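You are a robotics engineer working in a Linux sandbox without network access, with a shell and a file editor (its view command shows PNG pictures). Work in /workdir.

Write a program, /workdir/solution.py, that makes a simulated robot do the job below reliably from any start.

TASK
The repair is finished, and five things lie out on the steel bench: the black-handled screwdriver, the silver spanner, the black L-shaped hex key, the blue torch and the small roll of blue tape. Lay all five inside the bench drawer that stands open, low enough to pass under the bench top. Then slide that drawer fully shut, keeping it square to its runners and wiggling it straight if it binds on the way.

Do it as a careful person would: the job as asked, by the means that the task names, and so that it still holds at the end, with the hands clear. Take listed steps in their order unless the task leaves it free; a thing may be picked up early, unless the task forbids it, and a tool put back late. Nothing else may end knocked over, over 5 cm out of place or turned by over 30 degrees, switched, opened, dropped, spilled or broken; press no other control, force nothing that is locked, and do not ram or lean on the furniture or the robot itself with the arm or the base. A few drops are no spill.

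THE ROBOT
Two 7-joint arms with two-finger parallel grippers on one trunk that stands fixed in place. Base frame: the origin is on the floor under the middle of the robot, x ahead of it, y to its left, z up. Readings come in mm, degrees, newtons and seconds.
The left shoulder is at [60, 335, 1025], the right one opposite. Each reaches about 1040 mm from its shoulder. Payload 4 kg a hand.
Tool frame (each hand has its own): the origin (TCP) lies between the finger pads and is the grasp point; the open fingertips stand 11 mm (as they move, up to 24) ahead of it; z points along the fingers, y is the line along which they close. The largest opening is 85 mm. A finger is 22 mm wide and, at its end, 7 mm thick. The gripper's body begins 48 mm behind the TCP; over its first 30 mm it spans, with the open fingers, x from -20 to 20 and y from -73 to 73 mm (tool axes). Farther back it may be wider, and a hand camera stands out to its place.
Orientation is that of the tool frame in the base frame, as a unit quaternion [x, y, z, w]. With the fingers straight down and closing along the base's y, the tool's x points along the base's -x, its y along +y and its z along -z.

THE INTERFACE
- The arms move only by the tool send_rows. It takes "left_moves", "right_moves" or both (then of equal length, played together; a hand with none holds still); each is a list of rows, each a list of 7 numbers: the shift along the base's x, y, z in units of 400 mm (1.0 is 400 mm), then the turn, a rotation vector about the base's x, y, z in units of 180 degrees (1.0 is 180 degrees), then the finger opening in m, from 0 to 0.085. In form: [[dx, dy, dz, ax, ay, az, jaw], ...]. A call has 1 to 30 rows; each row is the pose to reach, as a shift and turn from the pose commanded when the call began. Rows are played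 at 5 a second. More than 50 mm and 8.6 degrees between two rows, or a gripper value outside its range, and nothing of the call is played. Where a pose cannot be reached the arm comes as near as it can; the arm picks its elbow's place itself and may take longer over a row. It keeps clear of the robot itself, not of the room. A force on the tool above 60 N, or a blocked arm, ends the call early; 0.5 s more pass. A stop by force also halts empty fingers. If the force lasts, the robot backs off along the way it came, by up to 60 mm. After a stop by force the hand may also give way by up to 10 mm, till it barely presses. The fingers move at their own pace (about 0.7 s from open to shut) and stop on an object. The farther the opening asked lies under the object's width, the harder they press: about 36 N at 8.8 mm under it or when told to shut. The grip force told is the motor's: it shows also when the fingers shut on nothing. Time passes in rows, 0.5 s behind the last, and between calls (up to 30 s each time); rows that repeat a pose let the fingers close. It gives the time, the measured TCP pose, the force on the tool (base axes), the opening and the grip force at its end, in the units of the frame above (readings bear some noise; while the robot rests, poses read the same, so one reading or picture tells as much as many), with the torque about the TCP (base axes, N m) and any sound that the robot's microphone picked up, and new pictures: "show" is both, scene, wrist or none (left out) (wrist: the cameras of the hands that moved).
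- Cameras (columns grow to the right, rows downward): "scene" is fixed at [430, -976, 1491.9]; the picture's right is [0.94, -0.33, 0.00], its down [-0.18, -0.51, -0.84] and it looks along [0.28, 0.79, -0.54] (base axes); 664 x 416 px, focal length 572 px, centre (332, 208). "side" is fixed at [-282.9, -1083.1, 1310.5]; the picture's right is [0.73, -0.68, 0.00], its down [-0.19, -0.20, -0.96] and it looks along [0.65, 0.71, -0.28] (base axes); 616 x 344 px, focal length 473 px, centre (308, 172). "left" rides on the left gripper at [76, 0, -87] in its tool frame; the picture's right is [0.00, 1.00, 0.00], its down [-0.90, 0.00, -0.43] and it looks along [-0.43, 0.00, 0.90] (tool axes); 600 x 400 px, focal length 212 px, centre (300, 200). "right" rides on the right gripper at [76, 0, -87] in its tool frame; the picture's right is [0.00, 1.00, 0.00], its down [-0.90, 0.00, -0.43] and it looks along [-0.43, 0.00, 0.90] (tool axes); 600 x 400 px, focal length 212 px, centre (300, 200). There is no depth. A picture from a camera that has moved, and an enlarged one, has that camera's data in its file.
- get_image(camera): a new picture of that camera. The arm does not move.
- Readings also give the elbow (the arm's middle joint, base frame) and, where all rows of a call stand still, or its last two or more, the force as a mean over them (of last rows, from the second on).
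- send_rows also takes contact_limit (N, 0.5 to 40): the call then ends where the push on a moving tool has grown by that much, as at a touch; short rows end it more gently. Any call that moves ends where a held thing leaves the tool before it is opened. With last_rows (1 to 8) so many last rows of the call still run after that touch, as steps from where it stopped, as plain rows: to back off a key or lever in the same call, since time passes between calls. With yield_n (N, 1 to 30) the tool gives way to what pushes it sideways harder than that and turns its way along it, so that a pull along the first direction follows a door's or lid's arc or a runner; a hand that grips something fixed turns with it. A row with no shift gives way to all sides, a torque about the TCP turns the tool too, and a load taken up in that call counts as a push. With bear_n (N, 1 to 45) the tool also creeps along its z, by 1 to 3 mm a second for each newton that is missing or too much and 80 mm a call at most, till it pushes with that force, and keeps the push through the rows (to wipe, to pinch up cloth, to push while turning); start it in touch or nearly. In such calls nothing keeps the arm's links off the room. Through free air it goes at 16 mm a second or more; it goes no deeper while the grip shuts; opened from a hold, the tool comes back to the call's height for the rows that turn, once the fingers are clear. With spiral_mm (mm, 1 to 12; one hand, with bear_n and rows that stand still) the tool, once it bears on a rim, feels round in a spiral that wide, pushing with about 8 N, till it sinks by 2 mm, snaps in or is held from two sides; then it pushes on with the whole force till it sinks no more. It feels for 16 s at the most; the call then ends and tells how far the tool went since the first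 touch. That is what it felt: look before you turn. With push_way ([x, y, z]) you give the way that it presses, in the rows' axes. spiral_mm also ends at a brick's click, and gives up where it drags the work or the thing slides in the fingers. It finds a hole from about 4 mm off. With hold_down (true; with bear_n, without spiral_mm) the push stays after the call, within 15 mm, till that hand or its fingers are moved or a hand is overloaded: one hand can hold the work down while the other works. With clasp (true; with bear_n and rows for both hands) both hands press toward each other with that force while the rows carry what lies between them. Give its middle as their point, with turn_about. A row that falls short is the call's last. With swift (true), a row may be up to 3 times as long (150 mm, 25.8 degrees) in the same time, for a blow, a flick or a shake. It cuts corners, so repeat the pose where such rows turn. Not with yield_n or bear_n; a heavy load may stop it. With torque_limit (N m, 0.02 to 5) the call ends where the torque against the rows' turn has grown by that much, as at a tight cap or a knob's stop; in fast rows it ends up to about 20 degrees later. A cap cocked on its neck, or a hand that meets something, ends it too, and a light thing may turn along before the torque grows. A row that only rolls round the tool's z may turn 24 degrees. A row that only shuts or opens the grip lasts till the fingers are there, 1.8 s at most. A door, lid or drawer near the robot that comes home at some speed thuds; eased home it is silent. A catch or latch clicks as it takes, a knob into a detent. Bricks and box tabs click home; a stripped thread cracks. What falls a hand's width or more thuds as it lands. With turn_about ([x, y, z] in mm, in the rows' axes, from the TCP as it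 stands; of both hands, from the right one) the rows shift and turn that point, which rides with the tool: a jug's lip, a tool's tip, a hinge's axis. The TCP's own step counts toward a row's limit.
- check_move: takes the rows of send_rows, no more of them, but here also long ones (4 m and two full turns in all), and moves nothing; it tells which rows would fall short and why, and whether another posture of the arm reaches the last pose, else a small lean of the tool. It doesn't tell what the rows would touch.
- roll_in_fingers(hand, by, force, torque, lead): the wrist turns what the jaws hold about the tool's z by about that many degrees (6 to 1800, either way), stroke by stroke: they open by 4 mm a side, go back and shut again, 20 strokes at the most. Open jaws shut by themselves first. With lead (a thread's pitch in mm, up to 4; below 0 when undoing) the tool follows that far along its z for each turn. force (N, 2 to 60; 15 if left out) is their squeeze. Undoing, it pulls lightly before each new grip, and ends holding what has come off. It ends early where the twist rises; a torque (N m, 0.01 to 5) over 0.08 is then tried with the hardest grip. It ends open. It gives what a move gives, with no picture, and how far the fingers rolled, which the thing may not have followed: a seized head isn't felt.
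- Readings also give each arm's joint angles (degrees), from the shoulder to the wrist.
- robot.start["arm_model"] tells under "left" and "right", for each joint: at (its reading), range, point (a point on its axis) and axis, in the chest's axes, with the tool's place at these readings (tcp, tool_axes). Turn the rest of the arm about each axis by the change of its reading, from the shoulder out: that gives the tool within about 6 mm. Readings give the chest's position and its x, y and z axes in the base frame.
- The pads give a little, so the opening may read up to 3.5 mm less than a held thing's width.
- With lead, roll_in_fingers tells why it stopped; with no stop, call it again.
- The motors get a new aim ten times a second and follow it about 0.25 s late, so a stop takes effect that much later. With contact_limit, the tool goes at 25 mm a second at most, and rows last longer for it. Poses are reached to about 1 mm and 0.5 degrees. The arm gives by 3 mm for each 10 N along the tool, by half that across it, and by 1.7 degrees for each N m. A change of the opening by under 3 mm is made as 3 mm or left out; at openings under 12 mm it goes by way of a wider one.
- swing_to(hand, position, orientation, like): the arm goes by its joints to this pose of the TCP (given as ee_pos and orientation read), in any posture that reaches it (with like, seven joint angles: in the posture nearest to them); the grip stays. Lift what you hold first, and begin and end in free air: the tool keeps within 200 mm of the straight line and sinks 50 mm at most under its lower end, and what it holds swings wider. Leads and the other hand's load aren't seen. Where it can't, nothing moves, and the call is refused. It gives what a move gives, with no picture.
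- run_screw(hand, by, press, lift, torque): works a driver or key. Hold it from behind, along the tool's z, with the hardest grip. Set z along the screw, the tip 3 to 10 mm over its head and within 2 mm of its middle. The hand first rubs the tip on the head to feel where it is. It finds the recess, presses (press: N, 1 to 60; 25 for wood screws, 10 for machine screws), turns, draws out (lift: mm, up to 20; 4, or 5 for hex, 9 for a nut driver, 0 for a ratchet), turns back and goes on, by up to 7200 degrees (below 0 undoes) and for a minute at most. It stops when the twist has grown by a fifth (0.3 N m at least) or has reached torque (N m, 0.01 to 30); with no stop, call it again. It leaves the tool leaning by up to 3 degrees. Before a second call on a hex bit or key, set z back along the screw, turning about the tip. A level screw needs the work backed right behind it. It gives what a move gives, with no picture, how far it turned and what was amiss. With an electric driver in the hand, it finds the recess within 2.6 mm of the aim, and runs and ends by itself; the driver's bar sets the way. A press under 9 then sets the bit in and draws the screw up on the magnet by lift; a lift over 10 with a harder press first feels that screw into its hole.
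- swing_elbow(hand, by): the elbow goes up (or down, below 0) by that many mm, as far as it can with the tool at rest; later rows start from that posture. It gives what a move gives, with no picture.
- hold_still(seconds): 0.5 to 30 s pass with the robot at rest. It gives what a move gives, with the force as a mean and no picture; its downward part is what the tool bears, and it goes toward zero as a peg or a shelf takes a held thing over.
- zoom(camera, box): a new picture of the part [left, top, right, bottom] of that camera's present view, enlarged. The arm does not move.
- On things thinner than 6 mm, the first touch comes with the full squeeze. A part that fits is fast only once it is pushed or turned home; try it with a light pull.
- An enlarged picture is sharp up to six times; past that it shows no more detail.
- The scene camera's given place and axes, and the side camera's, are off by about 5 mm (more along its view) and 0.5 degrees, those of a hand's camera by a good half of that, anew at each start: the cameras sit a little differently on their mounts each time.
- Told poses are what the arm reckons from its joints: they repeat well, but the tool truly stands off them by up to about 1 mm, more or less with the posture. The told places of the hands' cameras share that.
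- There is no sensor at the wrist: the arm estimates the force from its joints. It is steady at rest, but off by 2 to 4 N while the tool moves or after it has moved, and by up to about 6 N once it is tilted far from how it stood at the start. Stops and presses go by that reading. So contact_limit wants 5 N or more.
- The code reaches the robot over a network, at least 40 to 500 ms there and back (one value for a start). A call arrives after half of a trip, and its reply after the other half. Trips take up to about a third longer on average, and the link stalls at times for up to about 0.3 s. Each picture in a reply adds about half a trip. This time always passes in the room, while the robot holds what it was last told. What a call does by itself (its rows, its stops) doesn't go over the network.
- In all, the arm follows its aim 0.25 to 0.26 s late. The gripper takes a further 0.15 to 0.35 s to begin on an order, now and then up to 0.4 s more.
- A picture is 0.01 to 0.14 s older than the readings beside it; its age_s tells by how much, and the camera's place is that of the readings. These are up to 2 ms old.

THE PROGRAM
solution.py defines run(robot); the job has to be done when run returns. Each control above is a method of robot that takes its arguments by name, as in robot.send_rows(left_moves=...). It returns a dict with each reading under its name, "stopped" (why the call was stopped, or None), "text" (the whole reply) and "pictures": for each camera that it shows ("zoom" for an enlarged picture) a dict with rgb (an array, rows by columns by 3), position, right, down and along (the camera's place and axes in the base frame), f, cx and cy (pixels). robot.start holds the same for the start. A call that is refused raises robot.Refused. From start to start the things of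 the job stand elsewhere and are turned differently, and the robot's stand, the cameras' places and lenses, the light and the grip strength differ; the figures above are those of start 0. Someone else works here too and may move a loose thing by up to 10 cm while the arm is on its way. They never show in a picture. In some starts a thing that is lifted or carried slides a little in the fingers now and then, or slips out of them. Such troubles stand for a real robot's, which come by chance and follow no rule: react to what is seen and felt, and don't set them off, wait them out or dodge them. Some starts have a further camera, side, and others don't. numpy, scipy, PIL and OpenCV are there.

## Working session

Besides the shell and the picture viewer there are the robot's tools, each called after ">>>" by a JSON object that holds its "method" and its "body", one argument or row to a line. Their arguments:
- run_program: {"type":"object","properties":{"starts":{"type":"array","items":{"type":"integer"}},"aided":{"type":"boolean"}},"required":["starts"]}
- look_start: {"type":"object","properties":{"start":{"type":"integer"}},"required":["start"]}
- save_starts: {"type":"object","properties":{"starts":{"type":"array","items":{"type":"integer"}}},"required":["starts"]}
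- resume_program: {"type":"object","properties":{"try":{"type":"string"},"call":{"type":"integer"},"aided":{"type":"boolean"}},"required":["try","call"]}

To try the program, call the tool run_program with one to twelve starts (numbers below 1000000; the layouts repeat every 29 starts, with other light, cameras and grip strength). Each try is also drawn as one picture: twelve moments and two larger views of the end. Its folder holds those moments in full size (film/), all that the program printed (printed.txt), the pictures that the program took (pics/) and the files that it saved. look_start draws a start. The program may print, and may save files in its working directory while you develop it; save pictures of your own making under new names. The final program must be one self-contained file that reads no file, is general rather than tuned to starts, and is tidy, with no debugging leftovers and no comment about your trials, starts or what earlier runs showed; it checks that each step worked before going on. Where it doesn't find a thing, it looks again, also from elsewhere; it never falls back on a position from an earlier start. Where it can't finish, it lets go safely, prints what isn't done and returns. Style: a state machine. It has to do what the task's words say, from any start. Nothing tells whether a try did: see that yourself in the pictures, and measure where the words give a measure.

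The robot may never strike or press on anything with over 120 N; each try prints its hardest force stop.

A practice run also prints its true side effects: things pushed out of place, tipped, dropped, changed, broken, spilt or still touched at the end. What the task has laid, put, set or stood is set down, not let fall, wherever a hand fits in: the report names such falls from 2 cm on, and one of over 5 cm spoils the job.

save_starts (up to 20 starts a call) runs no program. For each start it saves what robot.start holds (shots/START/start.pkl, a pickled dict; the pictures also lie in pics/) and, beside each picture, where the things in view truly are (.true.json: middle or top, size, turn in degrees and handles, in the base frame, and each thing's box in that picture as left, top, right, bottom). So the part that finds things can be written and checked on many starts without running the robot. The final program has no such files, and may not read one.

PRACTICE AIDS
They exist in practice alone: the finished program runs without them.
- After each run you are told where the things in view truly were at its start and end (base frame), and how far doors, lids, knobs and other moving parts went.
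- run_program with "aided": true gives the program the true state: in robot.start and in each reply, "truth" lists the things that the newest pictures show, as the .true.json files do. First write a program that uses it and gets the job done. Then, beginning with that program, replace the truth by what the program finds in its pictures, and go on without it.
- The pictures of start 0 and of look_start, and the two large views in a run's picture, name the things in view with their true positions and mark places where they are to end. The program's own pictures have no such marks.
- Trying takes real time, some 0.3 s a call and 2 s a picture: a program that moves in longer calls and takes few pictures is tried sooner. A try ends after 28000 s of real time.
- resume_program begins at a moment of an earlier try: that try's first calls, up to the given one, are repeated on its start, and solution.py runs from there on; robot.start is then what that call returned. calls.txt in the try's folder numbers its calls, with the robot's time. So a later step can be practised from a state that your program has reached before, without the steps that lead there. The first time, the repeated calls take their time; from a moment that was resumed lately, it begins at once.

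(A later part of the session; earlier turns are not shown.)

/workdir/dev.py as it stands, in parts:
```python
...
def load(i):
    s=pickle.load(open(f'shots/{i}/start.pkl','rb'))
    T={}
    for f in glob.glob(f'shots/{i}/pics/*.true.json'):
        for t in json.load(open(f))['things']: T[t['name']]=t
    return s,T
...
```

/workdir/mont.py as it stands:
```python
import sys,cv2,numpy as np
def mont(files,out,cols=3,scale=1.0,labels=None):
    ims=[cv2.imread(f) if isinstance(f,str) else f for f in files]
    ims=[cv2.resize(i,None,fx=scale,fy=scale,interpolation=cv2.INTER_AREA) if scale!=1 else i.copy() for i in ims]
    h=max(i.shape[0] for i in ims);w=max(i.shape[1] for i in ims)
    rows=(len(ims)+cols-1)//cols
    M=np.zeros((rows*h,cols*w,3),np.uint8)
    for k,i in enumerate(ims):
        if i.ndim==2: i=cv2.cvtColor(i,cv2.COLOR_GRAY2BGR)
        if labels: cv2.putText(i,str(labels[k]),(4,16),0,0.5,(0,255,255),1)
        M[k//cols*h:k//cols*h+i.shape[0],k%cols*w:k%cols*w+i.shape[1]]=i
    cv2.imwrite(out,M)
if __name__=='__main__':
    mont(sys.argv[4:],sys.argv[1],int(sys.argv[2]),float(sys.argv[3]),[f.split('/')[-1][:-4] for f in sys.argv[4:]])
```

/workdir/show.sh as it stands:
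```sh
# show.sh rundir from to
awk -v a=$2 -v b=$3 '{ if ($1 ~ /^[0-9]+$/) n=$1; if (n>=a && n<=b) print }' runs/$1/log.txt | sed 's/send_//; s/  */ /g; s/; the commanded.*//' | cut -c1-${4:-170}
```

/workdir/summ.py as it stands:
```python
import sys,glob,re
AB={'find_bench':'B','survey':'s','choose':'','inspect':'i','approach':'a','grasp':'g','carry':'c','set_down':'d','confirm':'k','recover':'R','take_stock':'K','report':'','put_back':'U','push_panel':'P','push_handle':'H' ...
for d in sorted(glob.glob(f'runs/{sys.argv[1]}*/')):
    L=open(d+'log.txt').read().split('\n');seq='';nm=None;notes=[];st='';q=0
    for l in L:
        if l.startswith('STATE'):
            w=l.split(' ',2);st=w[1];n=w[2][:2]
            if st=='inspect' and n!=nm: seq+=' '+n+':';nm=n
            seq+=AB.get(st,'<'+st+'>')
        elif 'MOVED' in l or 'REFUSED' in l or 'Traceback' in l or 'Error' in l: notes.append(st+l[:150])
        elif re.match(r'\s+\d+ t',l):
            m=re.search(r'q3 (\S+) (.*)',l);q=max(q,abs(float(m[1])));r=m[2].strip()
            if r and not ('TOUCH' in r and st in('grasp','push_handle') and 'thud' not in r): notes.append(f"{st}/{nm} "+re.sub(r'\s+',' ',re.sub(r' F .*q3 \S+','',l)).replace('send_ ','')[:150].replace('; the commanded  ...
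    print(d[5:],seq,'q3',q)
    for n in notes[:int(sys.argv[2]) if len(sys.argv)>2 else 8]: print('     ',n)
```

>>> {"method": "run_program", "body": {
  "starts": [1001,1002,1003,1004,1005,1006,1007,1008,1009,1010,1011,1012]
}}

```text
start 1001: the program ran to its end; ended at 666 s after 328 calls; force stops 0; side effects: none; picture: runs/030_start1001/film.png
truly, at the start (base frame, mm): hex key middle [765.0, -266.0, 803.0], turned -127.0 degrees; inside of the right bench drawer top [570.0, -48.0, 639.0], turned -90.0 degrees; cross screwdriver middle [835.0, 92.0, 815.0], turned 98.0 degrees; spanner middle [662.0, -68.0, 804.0], turned -85.0 degrees; insulating tape middle [946.0, 146.0, 809.0], turned 173.0 degrees; torch middle [940.0, -169.0, 822.0], turned 47.0 degrees; right bench drawer middle [468.0, -48.0, 673.0], slid to 260.0 (shut 0.0, open 340.0)
truly, at the end (base frame, mm): hex key middle [501.0, -190.0, 642.0], turned -90.0 degrees; inside of the right bench drawer top [570.0, -48.0, 639.0], turned -90.0 degrees; cross screwdriver middle [428.0, -51.0, 654.0], turned 90.0 degrees; spanner middle [488.0, -35.0, 643.0], turned -89.0 degrees; insulating tape middle [479.0, 98.0, 648.0], turned 99.0 degrees; torch middle [671.0, -80.0, 822.0], turned 51.0 degrees; right bench drawer middle [468.0, -48.0, 673.0], slid to 260.0 (shut 0.0, open 340.0)
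truly, parts that move: right bench drawer slides from 0 (shut) to 340 (open) mm: 260 at the start, 260 to 260 on the way, 260 at the end; left bench drawer slides from 0 (shut) to 340 (open) mm: 0 at the start, 0 to 0 on the way, 0 at the end
Not done: the torch is not in the drawer; the drawer is not shut.

start 1002: the program ran to its end; ended at 462 s after 188 calls; force stops 0; side effects: none; picture: runs/030_start1002/film.png
truly, at the start (base frame, mm): hex key middle [577.0, -227.0, 803.0], turned 20.0 degrees; inside of the right bench drawer top [520.0, 52.0, 639.0], turned -90.0 degrees; cross screwdriver middle [609.0, 335.0, 815.0], turned -34.0 degrees; spanner middle [566.0, -89.0, 804.0], turned 140.0 degrees; insulating tape middle [878.0, 135.0, 809.0], turned -98.0 degrees; torch middle [795.0, 101.0, 822.0], turned -95.0 degrees; right bench drawer middle [418.0, 52.0, 673.0], slid to 260.0 (shut 0.0, open 340.0)
truly, at the end (base frame, mm): hex key middle [709.0, -88.0, 642.0], turned -90.0 degrees; cross screwdriver middle [648.0, -42.0, 654.0], turned -88.0 degrees; spanner middle [694.0, 71.0, 643.0], turned 91.0 degrees; insulating tape middle [694.0, 214.0, 648.0], turned -28.0 degrees; torch middle [632.0, 160.0, 661.0], turned -90.0 degrees; right bench drawer middle [678.0, 52.0, 673.0], slid to 0.2 (shut 0.0, open 340.0)
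truly, parts that move: right bench drawer slides from 0 (shut) to 340 (open) mm: 260 at the start, -0 to 260 on the way, 0.2 at the end; tare button slides from 0 (shut) to 2 (open) mm: -0 at the start, -0 to -0 on the way, -0 at the end
All five things are in the drawer and it is shut.

start 1003: the program ran to its end; ended at 442 s after 197 calls; force stops 0; side effects: none; picture: runs/030_start1003/film.png
truly, at the start (base frame, mm): hex key middle [753.0, -133.0, 803.0], turned -57.0 degrees; inside of the right bench drawer top [670.0, 52.0, 639.0], turned -90.0 degrees; cross screwdriver middle [885.0, 419.0, 815.0], turned 8.0 degrees; spanner middle [707.0, 21.0, 804.0], turned 50.0 degrees; insulating tape middle [974.0, 234.0, 809.0], turned -139.0 degrees; torch middle [960.0, -95.0, 822.0], turned 53.0 degrees; right bench drawer middle [568.0, 52.0, 673.0], slid to 260.0 (shut 0.0, open 340.0)
truly, at the end (base frame, mm): hex key middle [833.0, -85.0, 642.0], turned 90.0 degrees; cross screwdriver middle [796.0, 145.0, 654.0], turned 90.0 degrees; spanner middle [842.0, 154.0, 643.0], turned 91.0 degrees; insulating tape middle [854.0, 9.0, 648.0], turned 76.0 degrees; torch middle [796.0, -59.0, 661.0], turned -89.0 degrees; right bench drawer middle [828.0, 52.0, 673.0], slid to 0.0 (shut 0.0, open 340.0)
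truly, parts that move: right bench drawer slides from 0 (shut) to 340 (open) mm: 260 at the start, -0 to 260 on the way, 0 at the end
All five things are in the drawer and it is shut.

start 1004: the program ran to its end; ended at 478 s after 206 calls; force stops 0; side effects: none; picture: runs/030_start1004/film.png
truly, at the start (base frame, mm): hex key middle [788.0, -210.0, 803.0], turned -169.0 degrees; inside of the right bench drawer top [620.0, 2.0, 639.0], turned -90.0 degrees; cross screwdriver middle [677.0, 232.0, 815.0], turned 83.0 degrees; spanner middle [708.0, -54.0, 804.0], turned 80.0 degrees; insulating tape middle [970.0, 88.0, 809.0], turned 162.0 degrees; torch middle [949.0, -213.0, 822.0], turned 154.0 degrees; right bench drawer middle [518.0, 2.0, 673.0], slid to 260.0 (shut 0.0, open 340.0)
truly, at the end (base frame, mm): hex key middle [810.0, -141.0, 642.0], turned -90.0 degrees; cross screwdriver middle [745.0, 90.0, 654.0], turned 91.0 degrees; spanner middle [793.0, 101.0, 643.0], turned 91.0 degrees; insulating tape middle [802.0, -49.0, 648.0], turned 26.0 degrees; torch middle [745.0, -107.0, 661.0], turned -90.0 degrees; right bench drawer middle [778.0, 2.0, 673.0], slid to 0.0 (shut 0.0, open 340.0)
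truly, parts that move: right bench drawer slides from 0 (shut) to 340 (open) mm: 260 at the start, 0 to 260 on the way, 0 at the end; left bench drawer slides from 0 (shut) to 340 (open) mm: 0 at the start, 0 to 0 on the way, 0 at the end
All five things are in the drawer and it is shut.

start 1005: the program ran to its end; ended at 491 s after 235 calls; force stops 0; side effects: none; picture: runs/030_start1005/film.png
truly, at the start (base frame, mm): hex key middle [696.0, -17.0, 803.0], turned -94.0 degrees; inside of the right bench drawer top [520.0, 102.0, 639.0], turned -90.0 degrees; cross screwdriver middle [644.0, 521.0, 815.0], turned -60.0 degrees; spanner middle [595.0, 129.0, 804.0], turned -72.0 degrees; insulating tape middle [856.0, 362.0, 809.0], turned 76.0 degrees; torch middle [721.0, -143.0, 822.0], turned 148.0 degrees; right bench drawer middle [418.0, 102.0, 673.0], slid to 260.0 (shut 0.0, open 340.0)
truly, at the end (base frame, mm): hex key middle [708.0, 150.0, 642.0], turned -90.0 degrees; cross screwdriver middle [649.0, 181.0, 654.0], turned -90.0 degrees; spanner middle [695.0, -9.0, 643.0], turned -89.0 degrees; insulating tape middle [706.0, 248.0, 648.0], turned 90.0 degrees; torch middle [646.0, -31.0, 661.0], turned 90.0 degrees; right bench drawer middle [678.0, 102.0, 673.0], slid to -0.0 (shut 0.0, open 340.0)
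truly, parts that move: right bench drawer slides from 0 (shut) to 340 (open) mm: 260 at the start, -0 to 260 on the way, -0 at the end
The screwdriver slipped out of the fingers.
The hex key slipped out of the fingers.
The hex key slipped out of the fingers.
The hex key slipped out of the fingers.
All five things are in the drawer and it is shut.

start 1006: the program ran to its end; ended at 433 s after 194 calls; force stops 0; side effects: none; picture: runs/030_start1006/film.png
truly, at the start (base frame, mm): hex key middle [562.0, -278.0, 803.0], turned -148.0 degrees; inside of the right bench drawer top [470.0, -48.0, 639.0], turned -90.0 degrees; cross screwdriver middle [561.0, 182.0, 815.0], turned -157.0 degrees; spanner middle [487.0, -121.0, 804.0], turned -74.0 degrees; insulating tape middle [875.0, 114.0, 809.0], turned 146.0 degrees; torch middle [752.0, -55.0, 822.0], turned 166.0 degrees; right bench drawer middle [368.0, -48.0, 673.0], slid to 260.0 (shut 0.0, open 340.0)
truly, at the end (base frame, mm): hex key middle [663.0, -190.0, 642.0], turned -90.0 degrees; cross screwdriver middle [596.0, -138.0, 654.0], turned 90.0 degrees; spanner middle [644.0, -33.0, 643.0], turned -89.0 degrees; insulating tape middle [643.0, 105.0, 648.0], turned -120.0 degrees; torch middle [586.0, 58.0, 661.0], turned -75.0 degrees; right bench drawer middle [628.0, -48.0, 673.0], slid to -0.0 (shut 0.0, open 340.0)
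truly, parts that move: right bench drawer slides from 0 (shut) to 340 (open) mm: 260 at the start, -0 to 260 on the way, -0 at the end; left bench drawer slides from 0 (shut) to 340 (open) mm: 0 at the start, 0 to 0 on the way, 0 at the end
The tape slipped out of the fingers.
All five things are in the drawer and it is shut.

start 1007: the program ran to its end; ended at 564 s after 287 calls; force stops 0; side effects: none; picture: runs/030_start1007/film.png
truly, at the start (base frame, mm): hex key middle [875.0, -223.0, 803.0], turned -21.0 degrees; inside of the right bench drawer top [620.0, 2.0, 639.0], turned -90.0 degrees; cross screwdriver middle [853.0, 52.0, 815.0], turned 118.0 degrees; spanner middle [679.0, 68.0, 804.0], turned 6.0 degrees; insulating tape middle [864.0, 264.0, 809.0], turned -134.0 degrees; torch middle [720.0, -280.0, 822.0], turned 104.0 degrees; right bench drawer middle [518.0, 2.0, 673.0], slid to 260.0 (shut 0.0, open 340.0)
truly, at the end (base frame, mm): hex key middle [805.0, 48.0, 642.0], turned -90.0 degrees; cross screwdriver middle [745.0, 94.0, 654.0], turned 90.0 degrees; spanner middle [792.0, -103.0, 643.0], turned -89.0 degrees; insulating tape middle [794.0, 142.0, 648.0], turned 109.0 degrees; torch middle [733.0, -120.0, 661.0], turned 90.0 degrees; right bench drawer middle [778.0, 2.0, 673.0], slid to 0.0 (shut 0.0, open 340.0)
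truly, parts that move: right bench drawer slides from 0 (shut) to 340 (open) mm: 260 at the start, 0 to 260 on the way, 0 at the end; tare button slides from 0 (shut) to 2 (open) mm: -0 at the start, -0 to -0 on the way, -0 at the end
The tape slipped out of the fingers.
The tape slipped out of the fingers.
The hex key slipped out of the fingers.
The hex key slipped out of the fingers.
The hex key slipped out of the fingers.
All five things are in the drawer and it is shut.

start 1008: the program ran to its end; ended at 500 s after 206 calls; force stops 0; side effects: none; picture: runs/030_start1008/film.png
truly, at the start (base frame, mm): hex key middle [678.0, -353.0, 803.0], turned -21.0 degrees; inside of the right bench drawer top [570.0, -48.0, 639.0], turned -90.0 degrees; cross screwdriver middle [605.0, 389.0, 815.0], turned 109.0 degrees; spanner middle [624.0, -154.0, 804.0], turned -129.0 degrees; insulating tape middle [977.0, 121.0, 809.0], turned 156.0 degrees; torch middle [797.0, -255.0, 822.0], turned 100.0 degrees; right bench drawer middle [468.0, -48.0, 673.0], slid to 260.0 (shut 0.0, open 340.0)
truly, at the end (base frame, mm): hex key middle [761.0, -186.0, 642.0], turned -90.0 degrees; cross screwdriver middle [697.0, -128.0, 654.0], turned 88.0 degrees; spanner middle [747.0, -34.0, 643.0], turned -89.0 degrees; insulating tape middle [753.0, 100.0, 648.0], turned 32.0 degrees; torch middle [693.0, 58.0, 661.0], turned -91.0 degrees; right bench drawer middle [728.0, -48.0, 673.0], slid to 0.0 (shut 0.0, open 340.0)
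truly, parts that move: right bench drawer slides from 0 (shut) to 340 (open) mm: 260 at the start, -0 to 260 on the way, 0 at the end; tare button slides from 0 (shut) to 2 (open) mm: -0 at the start, -0 to -0 on the way, -0 at the end; left bench drawer slides from 0 (shut) to 340 (open) mm: 0 at the start, 0 to 0 on the way, 0 at the end
All five things are in the drawer and it is shut.

start 1009: the program ran to its end; ended at 400 s after 176 calls; force stops 0; side effects: none; picture: runs/030_start1009/film.png
truly, at the start (base frame, mm): hex key middle [810.0, -380.0, 803.0], turned 2.0 degrees; inside of the right bench drawer top [570.0, -48.0, 639.0], turned -90.0 degrees; cross screwdriver middle [719.0, 244.0, 815.0], turned -32.0 degrees; spanner middle [591.0, -73.0, 804.0], turned 103.0 degrees; insulating tape middle [655.0, 96.0, 809.0], turned 24.0 degrees; torch middle [738.0, -68.0, 822.0], turned 143.0 degrees; right bench drawer middle [468.0, -48.0, 673.0], slid to 260.0 (shut 0.0, open 340.0)
truly, at the end (base frame, mm): hex key middle [734.0, -187.0, 642.0], turned 90.0 degrees; cross screwdriver middle [695.0, -140.0, 654.0], turned -89.0 degrees; spanner middle [743.0, -26.0, 643.0], turned 91.0 degrees; insulating tape middle [740.0, 103.0, 648.0], turned -49.0 degrees; torch middle [690.0, 62.0, 661.0], turned 105.0 degrees; right bench drawer middle [728.0, -48.0, 673.0], slid to 0.1 (shut 0.0, open 340.0)
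truly, parts that move: right bench drawer slides from 0 (shut) to 340 (open) mm: 260 at the start, 0 to 260 on the way, 0.1 at the end
All five things are in the drawer and it is shut.

start 1010: the program ran to its end; ended at 456 s after 185 calls; force stops 0; side effects: none; picture: runs/030_start1010/film.png
truly, at the start (base frame, mm): hex key middle [751.0, -185.0, 803.0], turned 172.0 degrees; inside of the right bench drawer top [470.0, -48.0, 639.0], turned -90.0 degrees; cross screwdriver middle [584.0, 286.0, 815.0], turned 54.0 degrees; spanner middle [507.0, -134.0, 804.0], turned 84.0 degrees; insulating tape middle [859.0, 185.0, 809.0], turned 170.0 degrees; torch middle [843.0, -4.0, 822.0], turned 151.0 degrees; right bench drawer middle [368.0, -48.0, 673.0], slid to 260.0 (shut 0.0, open 340.0)
truly, at the end (base frame, mm): hex key middle [411.0, -185.0, 642.0], turned -90.0 degrees; inside of the right bench drawer top [470.0, -48.0, 639.0], turned -90.0 degrees; cross screwdriver middle [334.0, -142.0, 651.0], turned -93.0 degrees; spanner middle [382.0, -26.0, 643.0], turned 91.0 degrees; insulating tape middle [393.0, 110.0, 648.0], turned -129.0 degrees; torch middle [327.0, 57.0, 661.0], turned 91.0 degrees; right bench drawer middle [368.0, -48.0, 673.0], slid to 260.0 (shut 0.0, open 340.0)
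truly, parts that move: right bench drawer slides from 0 (shut) to 340 (open) mm: 260 at the start, 260 to 260 on the way, 260 at the end; left bench drawer slides from 0 (shut) to 340 (open) mm: 0 at the start, 0 to 0 on the way, 0 at the end; tare button slides from 0 (shut) to 2 (open) mm: -0 at the start, -0 to -0 on the way, -0 at the end
The screwdriver slipped out of the fingers.
Not done: the spanner is not seen in the drawer; the drawer is not shut.

start 1011: the program ran to its end; ended at 401 s after 180 calls; force stops 0; side effects: none; picture: runs/030_start1011/film.png
truly, at the start (base frame, mm): hex key middle [754.0, -327.0, 803.0], turned 75.0 degrees; inside of the right bench drawer top [670.0, -48.0, 639.0], turned -90.0 degrees; cross screwdriver middle [796.0, 348.0, 815.0], turned 67.0 degrees; spanner middle [745.0, 141.0, 804.0], turned -99.0 degrees; insulating tape middle [831.0, -27.0, 809.0], turned -129.0 degrees; torch middle [1020.0, -180.0, 822.0], turned -178.0 degrees; right bench drawer middle [568.0, -48.0, 673.0], slid to 260.0 (shut 0.0, open 340.0)
truly, at the end (base frame, mm): hex key middle [860.0, 100.0, 642.0], turned -90.0 degrees; cross screwdriver middle [802.0, 37.0, 654.0], turned -88.0 degrees; spanner middle [845.0, -66.0, 643.0], turned -89.0 degrees; insulating tape middle [856.0, -203.0, 648.0], turned 172.0 degrees; torch middle [796.0, -177.0, 661.0], turned 90.0 degrees; right bench drawer middle [828.0, -48.0, 673.0], slid to 0.0 (shut 0.0, open 340.0)
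truly, parts that move: right bench drawer slides from 0 (shut) to 340 (open) mm: 260 at the start, -0 to 260 on the way, 0 at the end; tare button slides from 0 (shut) to 2 (open) mm: -0 at the start, -0 to -0 on the way, -0 at the end
All five things are in the drawer and it is shut.

start 1012: the program ran to its end; ended at 646 s after 261 calls; force stops 0; side effects: tool hex key tipped; picture: runs/030_start1012/film.png
truly, at the start (base frame, mm): hex key middle [811.0, -95.0, 803.0], turned 125.0 degrees; inside of the right bench drawer top [620.0, 2.0, 639.0], turned -90.0 degrees; cross screwdriver middle [769.0, 305.0, 815.0], turned 128.0 degrees; spanner middle [682.0, -257.0, 804.0], turned 38.0 degrees; insulating tape middle [866.0, 130.0, 809.0], turned 6.0 degrees; torch middle [956.0, -168.0, 822.0], turned 166.0 degrees; right bench drawer middle [518.0, 2.0, 673.0], slid to 260.0 (shut 0.0, open 340.0)
truly, at the end (base frame, mm): hex key middle [621.0, 46.0, 790.0], turned 145.0 degrees; inside of the right bench drawer top [620.0, 2.0, 639.0], turned -90.0 degrees; cross screwdriver middle [485.0, 95.0, 654.0], turned 90.0 degrees; spanner middle [534.0, -103.0, 643.0], turned -90.0 degrees; insulating tape middle [544.0, 149.0, 648.0], turned 65.0 degrees; torch middle [484.0, -122.0, 661.0], turned 89.0 degrees; right bench drawer middle [518.0, 2.0, 673.0], slid to 260.0 (shut 0.0, open 340.0)
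truly, parts that move: right bench drawer slides from 0 (shut) to 340 (open) mm: 260 at the start, 260 to 260 on the way, 260 at the end; tare button slides from 0 (shut) to 2 (open) mm: -0 at the start, -0 to -0 on the way, -0 at the end
The hex key slipped out of the fingers.
Not done: the hex key is not in the drawer; the drawer is not shut.
```

```bash
cd /workdir && python3 summ.py 030 7 | cut -c1-200
```

```text
030_start1001/ Bs sc:iagcdiagcdk sp:iagcdk he:iagcdk ta:iagcdiagcdk to:iagcdiagcdiagcdiagcdiagcdiagcdiagcdiagcdiagcdiagcdiagcdiagcdKF q3 46.2
030_start1002/ Bs sc:iaiiagcdk sp:iagcdk he:iagcdk ta:iNiagcdk to:iagcdkKPPHHF q3 74.0
      set_down/ta  121 t296 l 6 8.0 [-76.1 154.1 663. ] w 60.1 row 6 (left hand): TOUCH 
      push_handle/to  179 t440 l 20 10.0 [-10.4 -1.1 696.2] w 9.6 thud
030_start1003/ Bs sc:iagcdk sp:iagcdk he:iagcdk ta:iagcdiagcdk to:iagcdiagcdkKPPHF q3 63.5
      set_down/ta  121 t267 l 6 8.0 [-66.7 -43.1 666.5] w 60.0 row 6 (left hand): TOUCH 
      set_down/to  142 t312 r 2 8.0 [ 54.5 -318. 840.2] w 28.0 row 2 (right hand): TOUCH 
030_start1004/ Bs sc:iagcdk sp:iagcdk he:iagcdiagcdk ta:iagcdiagcdk to:iagcdiagcdkKPPHF q3 65.8
030_start1005/ Bs sc:iagcRsiagcdk sp:iagcdk he:iagcRsiagcRsiagcRsiagcdk ta:iagcdk to:iagcdkKPPHF q3 69.3
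      carry/sc  26 t58 l 11 [102.8 245.1 860.2] w 22.5 row 4 (left hand): the held thing left the tool 
      carry/he  90 t186 r 12 [ 86.3 33.5 838.2] w 0.0 row 12 (right hand): the held thing left the tool 
      carry/he  109 t222 l 4 [ 99.6 46.5 838.2] w 0.0 row 4 (left hand): the held thing left the tool 
      set_down/to  193 t384 r 16 8.0 [-122.9 -117.9 681.8] w 29.2 row 16 (right hand): TOUCH 
      set_down/to  194 t386 r 2 8.0 [-123. -117.9 681.7] w 29.2 row 2 (right hand): TOUCH 
030_start1006/ Bs sc:iagcdk sp:iagcdk he:iagcdk ta:iagcRsiagcdk to:iagcdkKPPHHF q3 46.9
      carry/ta  102 t233 l 10 [276.1 207.7 837.8] w 37.2 row 10 (left hand): the held thing left the tool 
      set_down/ta  124 t274 l 6 8.0 [-76.8 154.6 666. ] w 60.1 row 6 (left hand): TOUCH 
      set_down/ta  125 t275 l 4 8.0 [-76.9 154.3 665.9] w 60.1 row 4 (left hand): TOUCH 
030_start1007/ Bs sc:iagcdiagcdk sp:iagcdk he:iNi ta:iagcRsiagcdRs to:iagcdk he:iagcdiagcRsiagcRsiagcRsiagcdkKPPHF q3 66.2
      carry/ta  106 t222 l 12 [ 41.4 132.7 837.1] w 47.1 row 5 (left hand): the held thing left the tool 
      set_down/ta  128 t260 l 17 8.0 [-65.9 137.5 769.5] w 8.7 row 14 (left hand): the held thing left the tool 
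      set_down/ta  130 t265 l 10 8.0 [-66.1 137.3 681.6] w 0.0 row 10 (left hand): TOUCH 
      set_down/ta  131 t266 l 3 8.0 [-66.1 137.4 681.6] w 0.0 row 3 (left hand): TOUCH 
      set_down/to  159 t331 r 6 8.0 [-126.5 -112.3 671.8] w 28.5 row 6 (right hand): TOUCH 
      carry/he  192 t377 r 19 [ 114.8 -201.3 835.7] w 0.0 row 5 (right hand): the held thing left the tool 
      carry/he  210 t402 r 18 [ 76.6 -6.5 838.6] w 0.0 row 17 (right hand): the held thing left the tool 
030_start1008/ Bs sc:iagcdk sp:iagcdk he:iagiiagcdk ta:iagcdiagcdk to:iagcdkKPPHF q3 58.2
      set_down/to  165 t392 r 16 8.0 [-127.5 100.6 684.5] w 27.3 row 16 (right hand): TOUCH 
      set_down/to  166 t393 r 2 8.0 [-127.6 100.4 684.5] w 27.3 row 2 (right hand): TOUCH 
030_start1009/ Bs sc:iagcdk sp:iagcdk he:iNiagcdk ta:iagcdk to:iagcdkKPPHF q3 59.3
      push_handle/to  168 t379 r 20 10.0 [-11.5 -0.9 697.1] w 9.6 row 20 (right hand): TOUCH thud
030_start1010/ Bs sc:iagcRsiagcdk sp:iagcdk he:iagcdk ta:iagcdk to:iagcdkKs sp:isisKF q3 59.4
      carry/sc  31 t88 l 11 [ 98.1 137.8 859.2] w 1.3 row 10 (left hand): the held thing left the tool 
      set_down/he  99 t243 r 6 8.0 [ -73.7 -146. 668.8] w 0.0 row 5 (right hand): TOUCH 
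      set_down/he  100 t245 r 4 8.0 [ -73.7 -146. 668.9] w 0.0 row 3 (right hand): TOUCH 
      set_down/to  150 t372 r 6 8.0 [-124.4 115.7 678.9] w 28.4 row 6 (right hand): TOUCH 
      set_down/to  151 t374 r 4 8.0 [-124.5 115.5 678. ] w 28.4 row 4 (right hand): TOUCH 
030_start1011/ Bs sc:iagcdk sp:iagcdk he:iagcdk ta:iagcdk to:iagcdiagcdkKPPHF q3 71.8
030_start1012/ Bs sc:iagcdk sp:iagiiagcdk he:iNiagcRsis ta:iagcdk to:iagcdiagcdkKsKsKF q3 34.0
      carry/he  95 t221 r 16 [ 30.9 79.2 837.7] w 0.0 row 16 (right hand): the held thing left the tool 
```

```bash
cd /workdir && grep -E "GRIP|SEEN|STATE (confirm|recover)" runs/030_start1001/log.txt | cut -c1-230 | head -60
```

```text
  SEEN to 0.71 [ 378. -128.]  | ta 0.53 [381. 190.]  | sc 0.87 [271. 133.]  | he 0.94 [ 201. -224.]  | sp 0.50 [ 97. -22.] 
  SEEN to 0.71 [ 378. -128.]  | ta 0.71 [384. 195.]  | sc 0.91 [271. 134.]  | he 0.94 [ 201. -224.]  | sp 0.50 [ 97. -22.] 
  GRIP left hold -46.0 turn 180.0 pitch 20 roll 18 open 57.0 firm False gap 99 pos [271.1  94.8 834. ] place [150. 150. 815.] 99
  SEEN to 0.71 [ 378. -128.]  | ta 0.71 [384. 195.]  | sc 0.84 [150. 151.]  | he 0.94 [ 201. -224.]  | sp 0.50 [ 97. -22.] 
  GRIP left hold -46.0 turn 180.0 pitch 0 roll 6 open 57.0 firm True gap 33 pos [152.8 105.  827.9] place [-126.  -90.  654.] 90
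STATE confirm screwdriver
  SEEN to 0.71 [ 378. -128.]  | ta 0.71 [384. 195.]  | he 0.94 [ 201. -224.]  | sp 0.50 [ 97. -22.]  | sc* 0.83 [-129.  -89.] 
  SEEN to 0.71 [ 378. -128.]  | ta 0.71 [384. 195.]  | he 0.94 [ 201. -224.]  | sp 0.65 [102. -16.]  | sc* 0.83 [-129.  -89.] 
  GRIP right hold 6.0 turn 180.0 pitch 0 roll 0 open 37.0 firm True gap 99 pos [102.9 -22.5 824.4] place [-75.  18. 644.] -90
STATE confirm spanner
  SEEN to 0.71 [ 378. -128.]  | ta 0.71 [384. 195.]  | he 0.94 [ 201. -224.]  | sc* 0.84 [-132.   -3.]  | sp* 0.49 [-72.  17.] 
  SEEN to 0.71 [ 378. -128.]  | ta 0.71 [384. 195.]  | he 0.94 [ 205. -218.]  | sc* 0.84 [-132.   -3.]  | sp* 0.49 [-72.  17.] 
  GRIP right hold 8.0 turn 180.0 pitch 0 roll 0 open 30.0 firm True gap 99 pos [ 188.1 -215.5  824.3] place [ -60. -138.  642.] -90
STATE confirm hex key
  SEEN to 0.71 [ 378. -128.]  | ta 0.71 [384. 195.]  | sc* 0.81 [-132.   -3.]  | sp* 0.51 [-72.  17.]  | he* 0.94 [ -58. -140.] 
  SEEN to 0.71 [ 378. -128.]  | ta 0.92 [383. 188.]  | sc* 0.81 [-132.   -3.]  | sp* 0.51 [-72.  17.]  | he* 0.94 [ -58. -140.] 
  GRIP left hold 0.0 turn 345.0 pitch 40 roll 0 open 85.0 firm False gap 99 pos [373.3 191.1 823.1] place [170. 230. 817.] 0
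  SEEN to 0.71 [ 378. -128.]  | ta 0.93 [170. 224.]  | sc* 0.81 [-132.   -3.]  | sp* 0.51 [-72.  17.]  | he* 0.94 [ -58. -140.] 
  GRIP left hold 0.0 turn 345.0 pitch 0 roll 0 open 85.0 firm True gap 99 pos [170.  224.3 821. ] place [-81. 150. 656.] -75
STATE confirm tape
  SEEN to 0.71 [ 378. -128.]  | sc* 0.93 [-137.   -4.]  | sp* 0.58 [-78.  18.]  | he* 0.90 [ -64. -141.]  | ta* 0.83 [-85. 148.] 
  SEEN to 0.80 [ 388. -115.]  | sc* 0.93 [-137.   -4.]  | sp* 0.58 [-78.  18.]  | he* 0.90 [ -64. -141.]  | ta* 0.83 [-85. 148.] 
  GRIP right hold 2.0 turn 0.0 pitch 50 roll 0 open 54.0 firm False gap 80 pos [ 384.6 -119.   825.1] place [ 170. -130.  819.] 47
  SEEN to 0.91 [ 164. -139.]  | sc* 0.93 [-137.   -4.]  | sp* 0.58 [-78.  18.]  | he* 0.90 [ -64. -141.]  | ta* 0.83 [-85. 148.] 
  GRIP right hold 2.0 turn 0.0 pitch 10 roll 0 open 54.0 firm True gap 99 pos [ 164.5 -138.6  827.2] place [ 170. -170.  819.] 46
  SEEN to 0.90 [ 174. -170.]  | sc* 0.93 [-137.   -4.]  | sp* 0.58 [-78.  18.]  | he* 0.90 [ -64. -141.]  | ta* 0.83 [-85. 148.] 
  GRIP right hold 2.0 turn 0.0 pitch 10 roll 0 open 54.0 firm True gap 99 pos [ 173.9 -170.   827.2] place [ 150. -190.  819.] 47
  SEEN to 0.90 [ 153. -191.]  | sc* 0.93 [-137.   -4.]  | sp* 0.58 [-78.  18.]  | he* 0.90 [ -64. -141.]  | ta* 0.83 [-85. 148.] 
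  GRIP right hold 2.0 turn 0.0 pitch 10 roll 0 open 54.0 firm True gap 99 pos [ 153.2 -190.5  827.2] place [ 130. -170.  819.] 48
  SEEN to 0.90 [ 132. -171.]  | sc* 0.93 [-137.   -4.]  | sp* 0.58 [-78.  18.]  | he* 0.90 [ -64. -141.]  | ta* 0.83 [-85. 148.] 
  GRIP right hold 2.0 turn 0.0 pitch 10 roll 0 open 54.0 firm True gap 99 pos [ 132.4 -171.   827.2] place [ 110. -150.  819.] 48
  SEEN to 0.90 [ 112. -151.]  | sc* 0.93 [-137.   -4.]  | sp* 0.58 [-78.  18.]  | he* 0.90 [ -64. -141.]  | ta* 0.83 [-85. 148.] 
  GRIP right hold 2.0 turn 0.0 pitch 10 roll 0 open 54.0 firm True gap 99 pos [ 112.7 -150.8  827.2] place [  90. -130.  819.] 49
  SEEN to 0.90 [  92. -131.]  | sc* 0.93 [-137.   -4.]  | sp* 0.58 [-78.  18.]  | he* 0.90 [ -64. -141.]  | ta* 0.83 [-85. 148.] 
  GRIP right hold 2.0 turn 0.0 pitch 10 roll 0 open 54.0 firm True gap 99 pos [  92.4 -131.1  827.2] place [ 130. -130.  819.] 49
  SEEN to 0.91 [ 132. -131.]  | sc* 0.93 [-137.   -4.]  | sp* 0.58 [-78.  18.]  | he* 0.90 [ -64. -141.]  | ta* 0.83 [-85. 148.] 
  GRIP right hold 2.0 turn 0.0 pitch 10 roll 0 open 54.0 firm True gap 99 pos [ 132.4 -130.5  827.2] place [ 110. -110.  819.] 50
  SEEN to 0.91 [ 112. -111.]  | sc* 0.93 [-137.   -4.]  | sp* 0.58 [-78.  18.]  | he* 0.90 [ -64. -141.]  | ta* 0.83 [-85. 148.] 
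  GRIP right hold 2.0 turn 0.0 pitch 10 roll 0 open 54.0 firm True gap 99 pos [ 112.5 -111.   827.2] place [ 90. -90. 819.] 50
  SEEN to 0.90 [ 92. -91.]  | sc* 0.93 [-137.   -4.]  | sp* 0.58 [-78.  18.]  | he* 0.90 [ -64. -141.]  | ta* 0.83 [-85. 148.] 
  GRIP right hold 2.0 turn 0.0 pitch 10 roll 0 open 54.0 firm True gap 99 pos [ 92.2 -91.  827.2] place [130. -90. 819.] 50
  SEEN to 0.90 [132. -90.]  | sc* 0.93 [-137.   -4.]  | sp* 0.58 [-78.  18.]  | he* 0.90 [ -64. -141.]  | ta* 0.83 [-85. 148.] 
  GRIP right hold 2.0 turn 0.0 pitch 10 roll 0 open 54.0 firm True gap 99 pos [132.  -89.6 827.2] place [130. -50. 819.] 50
  SEEN to 0.90 [132. -50.]  | sc* 0.93 [-137.   -4.]  | sp* 0.58 [-78.  18.]  | he* 0.90 [ -64. -141.]  | ta* 0.83 [-85. 148.] 
  GRIP right hold 2.0 turn 0.0 pitch 10 roll 0 open 54.0 firm True gap 99 pos [132.7 -50.1 827.2] place [110. -30. 819.] 51
  SEEN to 0.00 [110. -30.]  | sc* 0.93 [-137.   -4.]  | sp* 0.58 [-78.  18.]  | he* 0.90 [ -64. -141.]  | ta* 0.83 [-85. 148.] 
```

```bash
cd /workdir && grep -E "GRIP|SEEN|STATE (confirm|recover|take|survey|inspect)" runs/030_start1010/log.txt | cut -c1-200 | tail -26; ls runs/030_start1010 | tail -32 | tr '\n' ' '
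```

```text
STATE inspect tape
  SEEN ta 0.93 [401. 229.]  | to 0.70 [388.  40.]  | sc* 0.85 [-122.  -92.]  | sp* 0.70 [-75.  23.]  | he* 0.94 [ -49. -140.] 
  GRIP left hold 0.0 turn 345.0 pitch 20 roll 0 open 85.0 firm True gap 58 pos [397.2 230.2 823.3] place [-65. 156. 656.] 60
STATE confirm tape
  SEEN to 0.70 [388.  40.]  | sc* 0.85 [-123.  -93.]  | sp* 0.68 [-79.  18.]  | he* 0.96 [ -51. -139.]  | ta* 0.90 [-67. 154.] 
STATE inspect torch
  SEEN to 0.86 [382.  39.]  | sc* 0.85 [-123.  -93.]  | sp* 0.68 [-79.  18.]  | he* 0.96 [ -51. -139.]  | ta* 0.90 [-67. 154.] 
  GRIP right hold 2.0 turn 180.0 pitch 20 roll 18 open 54.0 firm True gap 87 pos [372.9  39.  834.1] place [-124.  108.  658.] 90
STATE confirm torch
  SEEN sc* 0.82 [-124.  -92.]  | sp* 0.68 [-79.  18.]  | he* 0.88 [ -52. -140.]  | ta* 0.82 [-66. 156.]  | to* 0.81 [-132.  115.] 
STATE take_stock torch
  SEEN to* 0.80 [-132.  115.]  | ta* 0.81 [-66. 156.]  | sc* 0.83 [-124.  -92.]  | he* 0.90 [ -52. -140.] 
STATE survey torch
  SEEN sp 0.42 [  -3. -127.]  | to* 0.80 [-132.  115.]  | ta* 0.81 [-66. 156.]  | sc* 0.83 [-124.  -92.]  | he* 0.90 [ -52. -140.] 
STATE inspect spanner
  SEEN to* 0.80 [-132.  115.]  | ta* 0.81 [-66. 156.]  | sc* 0.83 [-124.  -92.]  | he* 0.90 [ -52. -140.] 
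  GRIP right hold 6.0 turn 0.0 pitch 0 roll 0 open 37.0 firm True gap 99 pos [  -2.7 -121.1  824.4] place [-76.  18. 644.] -90
STATE survey spanner
  SEEN sp 0.46 [ 0. -1.]  | to* 0.80 [-132.  115.]  | ta* 0.81 [-66. 156.]  | sc* 0.83 [-124.  -92.]  | he* 0.90 [ -52. -140.] 
STATE inspect spanner
  SEEN to* 0.80 [-132.  115.]  | ta* 0.81 [-66. 156.]  | sc* 0.83 [-124.  -92.]  | he* 0.90 [ -52. -140.] 
  GRIP right hold 6.0 turn 0.0 pitch 0 roll 0 open 37.0 firm True gap 99 pos [  0.2   5.2 824.4] place [-76.  18. 644.] -90
STATE survey spanner
  SEEN sp 0.41 [ 523. -172.]  | to* 0.80 [-132.  115.]  | ta* 0.81 [-66. 156.]  | sc* 0.83 [-124.  -92.]  | he* 0.90 [ -52. -140.] 
STATE take_stock spanner
  SEEN sp 0.41 [ 523. -172.]  | to* 0.80 [-132.  115.]  | ta* 0.81 [-66. 156.]  | sc* 0.83 [-124.  -92.]  | he* 0.90 [ -52. -140.] 
p022_inspect.pkl p025_approach.pkl p036_recover.pkl p038_inspect.pkl p041_approach.pkl p058_confirm.pkl p060_inspect.pkl p063_approach.pkl p080_confirm.pkl p085_inspect.pkl p088_approach.pkl p105_confirm.pkl p110_inspect.pkl p113_approach.pkl p130_confirm.pkl p136_inspect.pkl p139_approach.pkl p156_confirm.pkl p159_take_stock.pkl p162_take_stock.pkl p164_survey.pkl p166_survey.pkl p168_survey.pkl p170_survey.pkl p172_inspect.pkl p174_survey.pkl p176_inspect.pkl p181_survey.pkl p183_survey.pkl pics printed.txt solution.py 
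```

```bash
cd /workdir && grep -E "GRIP|RAKE|SEEN|STATE (confirm|recover|take|survey|inspect)" runs/030_start1012/log.txt | cut -c1-200 | sed -n 14,34p; sh show.sh 030_start1012 86 112; ls runs/030_start1012 | tr '\n' ' '
```

```text
STATE inspect spanner
  SEEN to 0.85 [ 357. -167.]  | ta 0.88 [258. 134.]  | he 0.89 [205. -91.]  | sp 0.55 [ 161. -258.]  | sc* 0.88 [-122.   89.] 
  GRIP right hold 6.0 turn 180.0 pitch -10 roll 0 open 37.0 firm True gap 99 pos [ 162.2 -256.8  825.8] place [ -76. -102.  644.] -90
STATE confirm spanner
  SEEN to 0.85 [ 357. -167.]  | ta 0.88 [258. 134.]  | he 0.89 [205. -91.]  | sc* 0.88 [-123.   91.]  | sp* 0.50 [ -76. -103.] 
STATE inspect hex key
  SEEN to 0.64 [ 345. -166.]  | ta 0.88 [258. 134.]  | he 0.91 [203. -94.]  | sc* 0.88 [-123.   91.]  | sp* 0.50 [ -76. -103.] 
  RAKE right 20 60.0 [225.9 -69.1 821.6] [  93.8 -165.2  803. ] gap 14 veer 15
STATE inspect hex key
  SEEN to 0.64 [ 345. -166.]  | ta 0.88 [258. 134.]  | he 0.93 [ 109. -164.]  | sc* 0.88 [-123.   91.]  | sp* 0.50 [ -76. -103.] 
  GRIP right hold 8.0 turn 0.0 pitch 0 roll 0 open 30.0 firm True gap 99 pos [ 122.  -152.4  824.3] place [-91. 138. 642.] 90
STATE recover hex key
  SEEN to 0.64 [ 345. -166.]  | ta 0.67 [260. 132.]  | he 0.73 [18. 54.]  | sc* 0.88 [-123.   91.]  | sp* 0.50 [ -76. -103.] 
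STATE survey hex key
  SEEN to 0.64 [ 345. -166.]  | ta 0.67 [260. 132.]  | he 0.73 [18. 54.]  | sc* 0.88 [-123.   91.]  | sp* 0.50 [ -76. -103.] 
STATE inspect hex key
  SEEN to 0.64 [ 345. -166.]  | ta 0.67 [260. 132.]  | sc* 0.88 [-123.   91.]  | sp* 0.50 [ -76. -103.] 
  GRIP right hold 8.0 turn 180.0 pitch 0 roll 0 open 30.0 firm True gap 99 pos [  3.   45.9 824.3] place [-61. 138. 642.] 90
STATE survey hex key
  SEEN to 0.92 [ 351. -166.]  | ta 0.88 [258. 134.]  | sc* 0.88 [-123.   91.]  | sp* 0.50 [ -76. -103.] 
STATE inspect tape
 86 get_image
 SEEN to 0.64 [ 345. -166.] | ta 0.88 [258. 134.] | he 0.93 [ 109. -164.] | sc* 0.88 [-123. 91.] | sp* 0.50 [ -76. -103.] 
 GRIP right hold 8.0 turn 0.0 pitch 0 roll 0 open 30.0 firm True gap 99 pos [ 122. -152.4 824.3] place [-91. 138. 642.] 90
STATE approach hex key
 87 t206 r 10 [ 122.1 -152. 903.9] w 85.2 F [0.3, 1.0, -0.5] q3 -22.5 
 88 t207 r 3 [ 122.1 -153.1 869.7] w 85.2 F [-0.3, 0.5, 0.0] q3 -22.3 
 89 get_image
 REFIT 0.93 [1.8 0. ] 0.2
STATE grasp hex key
 90 t209 r 3 [ 122.1 -152.9 869.9] w 30.4 F [-0.4, 0.5, 0.0] q3 -22.3 
 91 t212 r 8 6.0 [ 121.8 -152.3 831.4] w 30.4 F [-0.5, 0.2, 1.0] q3 -22.1 
 92 t214 r 7 6.0 [ 122.2 -152.5 823.3] w 30.4 F [-1.4, 0.2, 4.7] q3 -22.3 
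 93 t216 r 3 [ 122.6 -152.2 824.2] w 7.6 F [-2.2, 0.2, 4.6] q3 -22.2 
STATE carry hex key
 94 t217 r 2 [ 121.7 -152.2 834.8] w 7.6 F [-0.4, 1.4, -1.0] q3 -22.3 
 95 t221 r 16 [ 30.9 79.2 837.7] w 0.0 F [0.8, 0.1, 0.4] q3 -20.1 row 16 (right hand): the held thing left the tool 
STATE recover hex key
 96 t223 r 3 [ 31.2 79.5 837.6] w 16.8 F [0.0, -0.3, 0.7] q3 -20.2 
 97 t224 r 5 [ 29.7 78.7 877.6] w 16.8 F [-0.1, 0.1, -0.8] q3 -19.9 
 98 t225 r 1 [ 17. 69.2 904. ] w 16.8 F [0.6, 0.0, -0.6] q3 -20.4 
 99 t227 r 3 [ 34.6 43.5 1004.2] w 84.8 F [0.1, -0.5, 0.6] q3 -21.6 
 100 get_image
 SEEN to 0.64 [ 345. -166.] | ta 0.67 [260. 132.] | he 0.73 [18. 54.] | sc* 0.88 [-123. 91.] | sp* 0.50 [ -76. -103.] 
STATE survey hex key
 SEEN to 0.64 [ 345. -166.] | ta 0.67 [260. 132.] | he 0.73 [18. 54.] | sc* 0.88 [-123. 91.] | sp* 0.50 [ -76. -103.] 
STATE choose hex key
STATE inspect hex key
 101 t233 r 19 [ -6.8 70.9 941. ] w 84.8 F [1.4, 0.6, 0.8] q3 0.8 
 102 get_image
 SEEN to 0.64 [ 345. -166.] | ta 0.67 [260. 132.] | sc* 0.88 [-123. 91.] | sp* 0.50 [ -76. -103.] 
 GRIP right hold 8.0 turn 180.0 pitch 0 roll 0 open 30.0 firm True gap 99 pos [ 3. 45.9 824.3] place [-61. 138. 642.] 90
STATE survey hex key
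 103 t238 r 18 [ 5.5 -473.4 992.7] w 84.8 F [-0.2, 0.9, -0.1] q3 2.8 
 104 t242 r 18 [-350.3 -754. 1045.7] w 84.8 F [0.6, 1.5, -0.1] q3 11.3 
 105 t246 l 13 [ -39.7 682.2 1031.1] w 85.2 F [-0.4, 1.0, 0.2] q3 -7.1 
 106 t250 l 12 [ 209.6 412.6 1019.7] w 85.2 F [-0.7, 1.2, 1.9] q3 -7.7 
 107 get_image
 108 t254 l 10 [240.9 96.9 987.4] w 85.2 F [0.2, 1.0, 0.4] q3 -9.0 
 109 get_image
 110 t260 l 18 [ 36.2 596.9 1016.3] w 85.2 F [0.2, 0.3, 1.0] q3 -12.1 
 111 t265 l 18 [-359.2 749.1 1044.5] w 85.2 F [0.4, -0.7, -0.3] q3 1.1 
 112 t269 r 16 [ 14.1 -636.4 1022.3] w 84.8 F [-0.6, -0.9, -0.7] q3 -0.7 
calls.txt film film.png log.txt p005_find_bench.pkl p008_find_bench.pkl p010_survey.pkl p012_survey.pkl p014_inspect.pkl p017_approach.pkl p033_confirm.pkl p039_inspect.pkl p042_approach.pkl p051_inspect.pkl p053_inspect.pkl p057_approach.pkl p074_confirm.pkl p076_inspect.pkl p086_inspect.pkl p089_approach.pkl p100_recover.pkl p102_inspect.pkl p107_survey.pkl p109_survey.pkl p114_survey.pkl p116_survey.pkl p118_survey.pkl p123_survey.pkl p125_survey.pkl p128_survey.pkl p130_inspect.pkl p133_approach.pkl p149_confirm.pkl p154_inspect.pkl p157_approach.pkl p171_inspect.pkl p174_approach.pkl p190_confirm.pkl p193_take_stock.pkl p196_take_stock.pkl p201_survey.pkl p203_survey.pkl p208_survey.pkl p211_survey.pkl p213_survey.pkl p219_survey.pkl p221_survey.pkl p224_survey.pkl p227_take_stock.pkl p230_take_stock.pkl p232_survey.pkl p234_survey.pkl p239_survey.pkl p241_survey.pkl p243_survey.pkl p248_survey.pkl p250_survey.pkl p253_survey.pkl p256_take_stock.pkl p259_take_stock.pkl pics printed.txt solution.py 
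```

```bash
cd /workdir && cat > e16.py <<'EOF'
import glob,pickle,sys
from mont import mont
ims=[];lab=[]
for a in sys.argv[1:]:
    f=glob.glob('runs/'+a+'*.pkl')[0]
    d=pickle.load(open(f,'rb'))
    ims.append(d['pic']['rgb'][...,::-1].copy());lab.append(a)
mont(ims,'v/a.png',2,1.0,lab)
EOF
python3 e16.py 030_start1012/p100 030_start1012/p102 030_start1010/p130 030_start1010/p156 030_start1010/p159 030_start1010/p162
```

```text
(no output)
```

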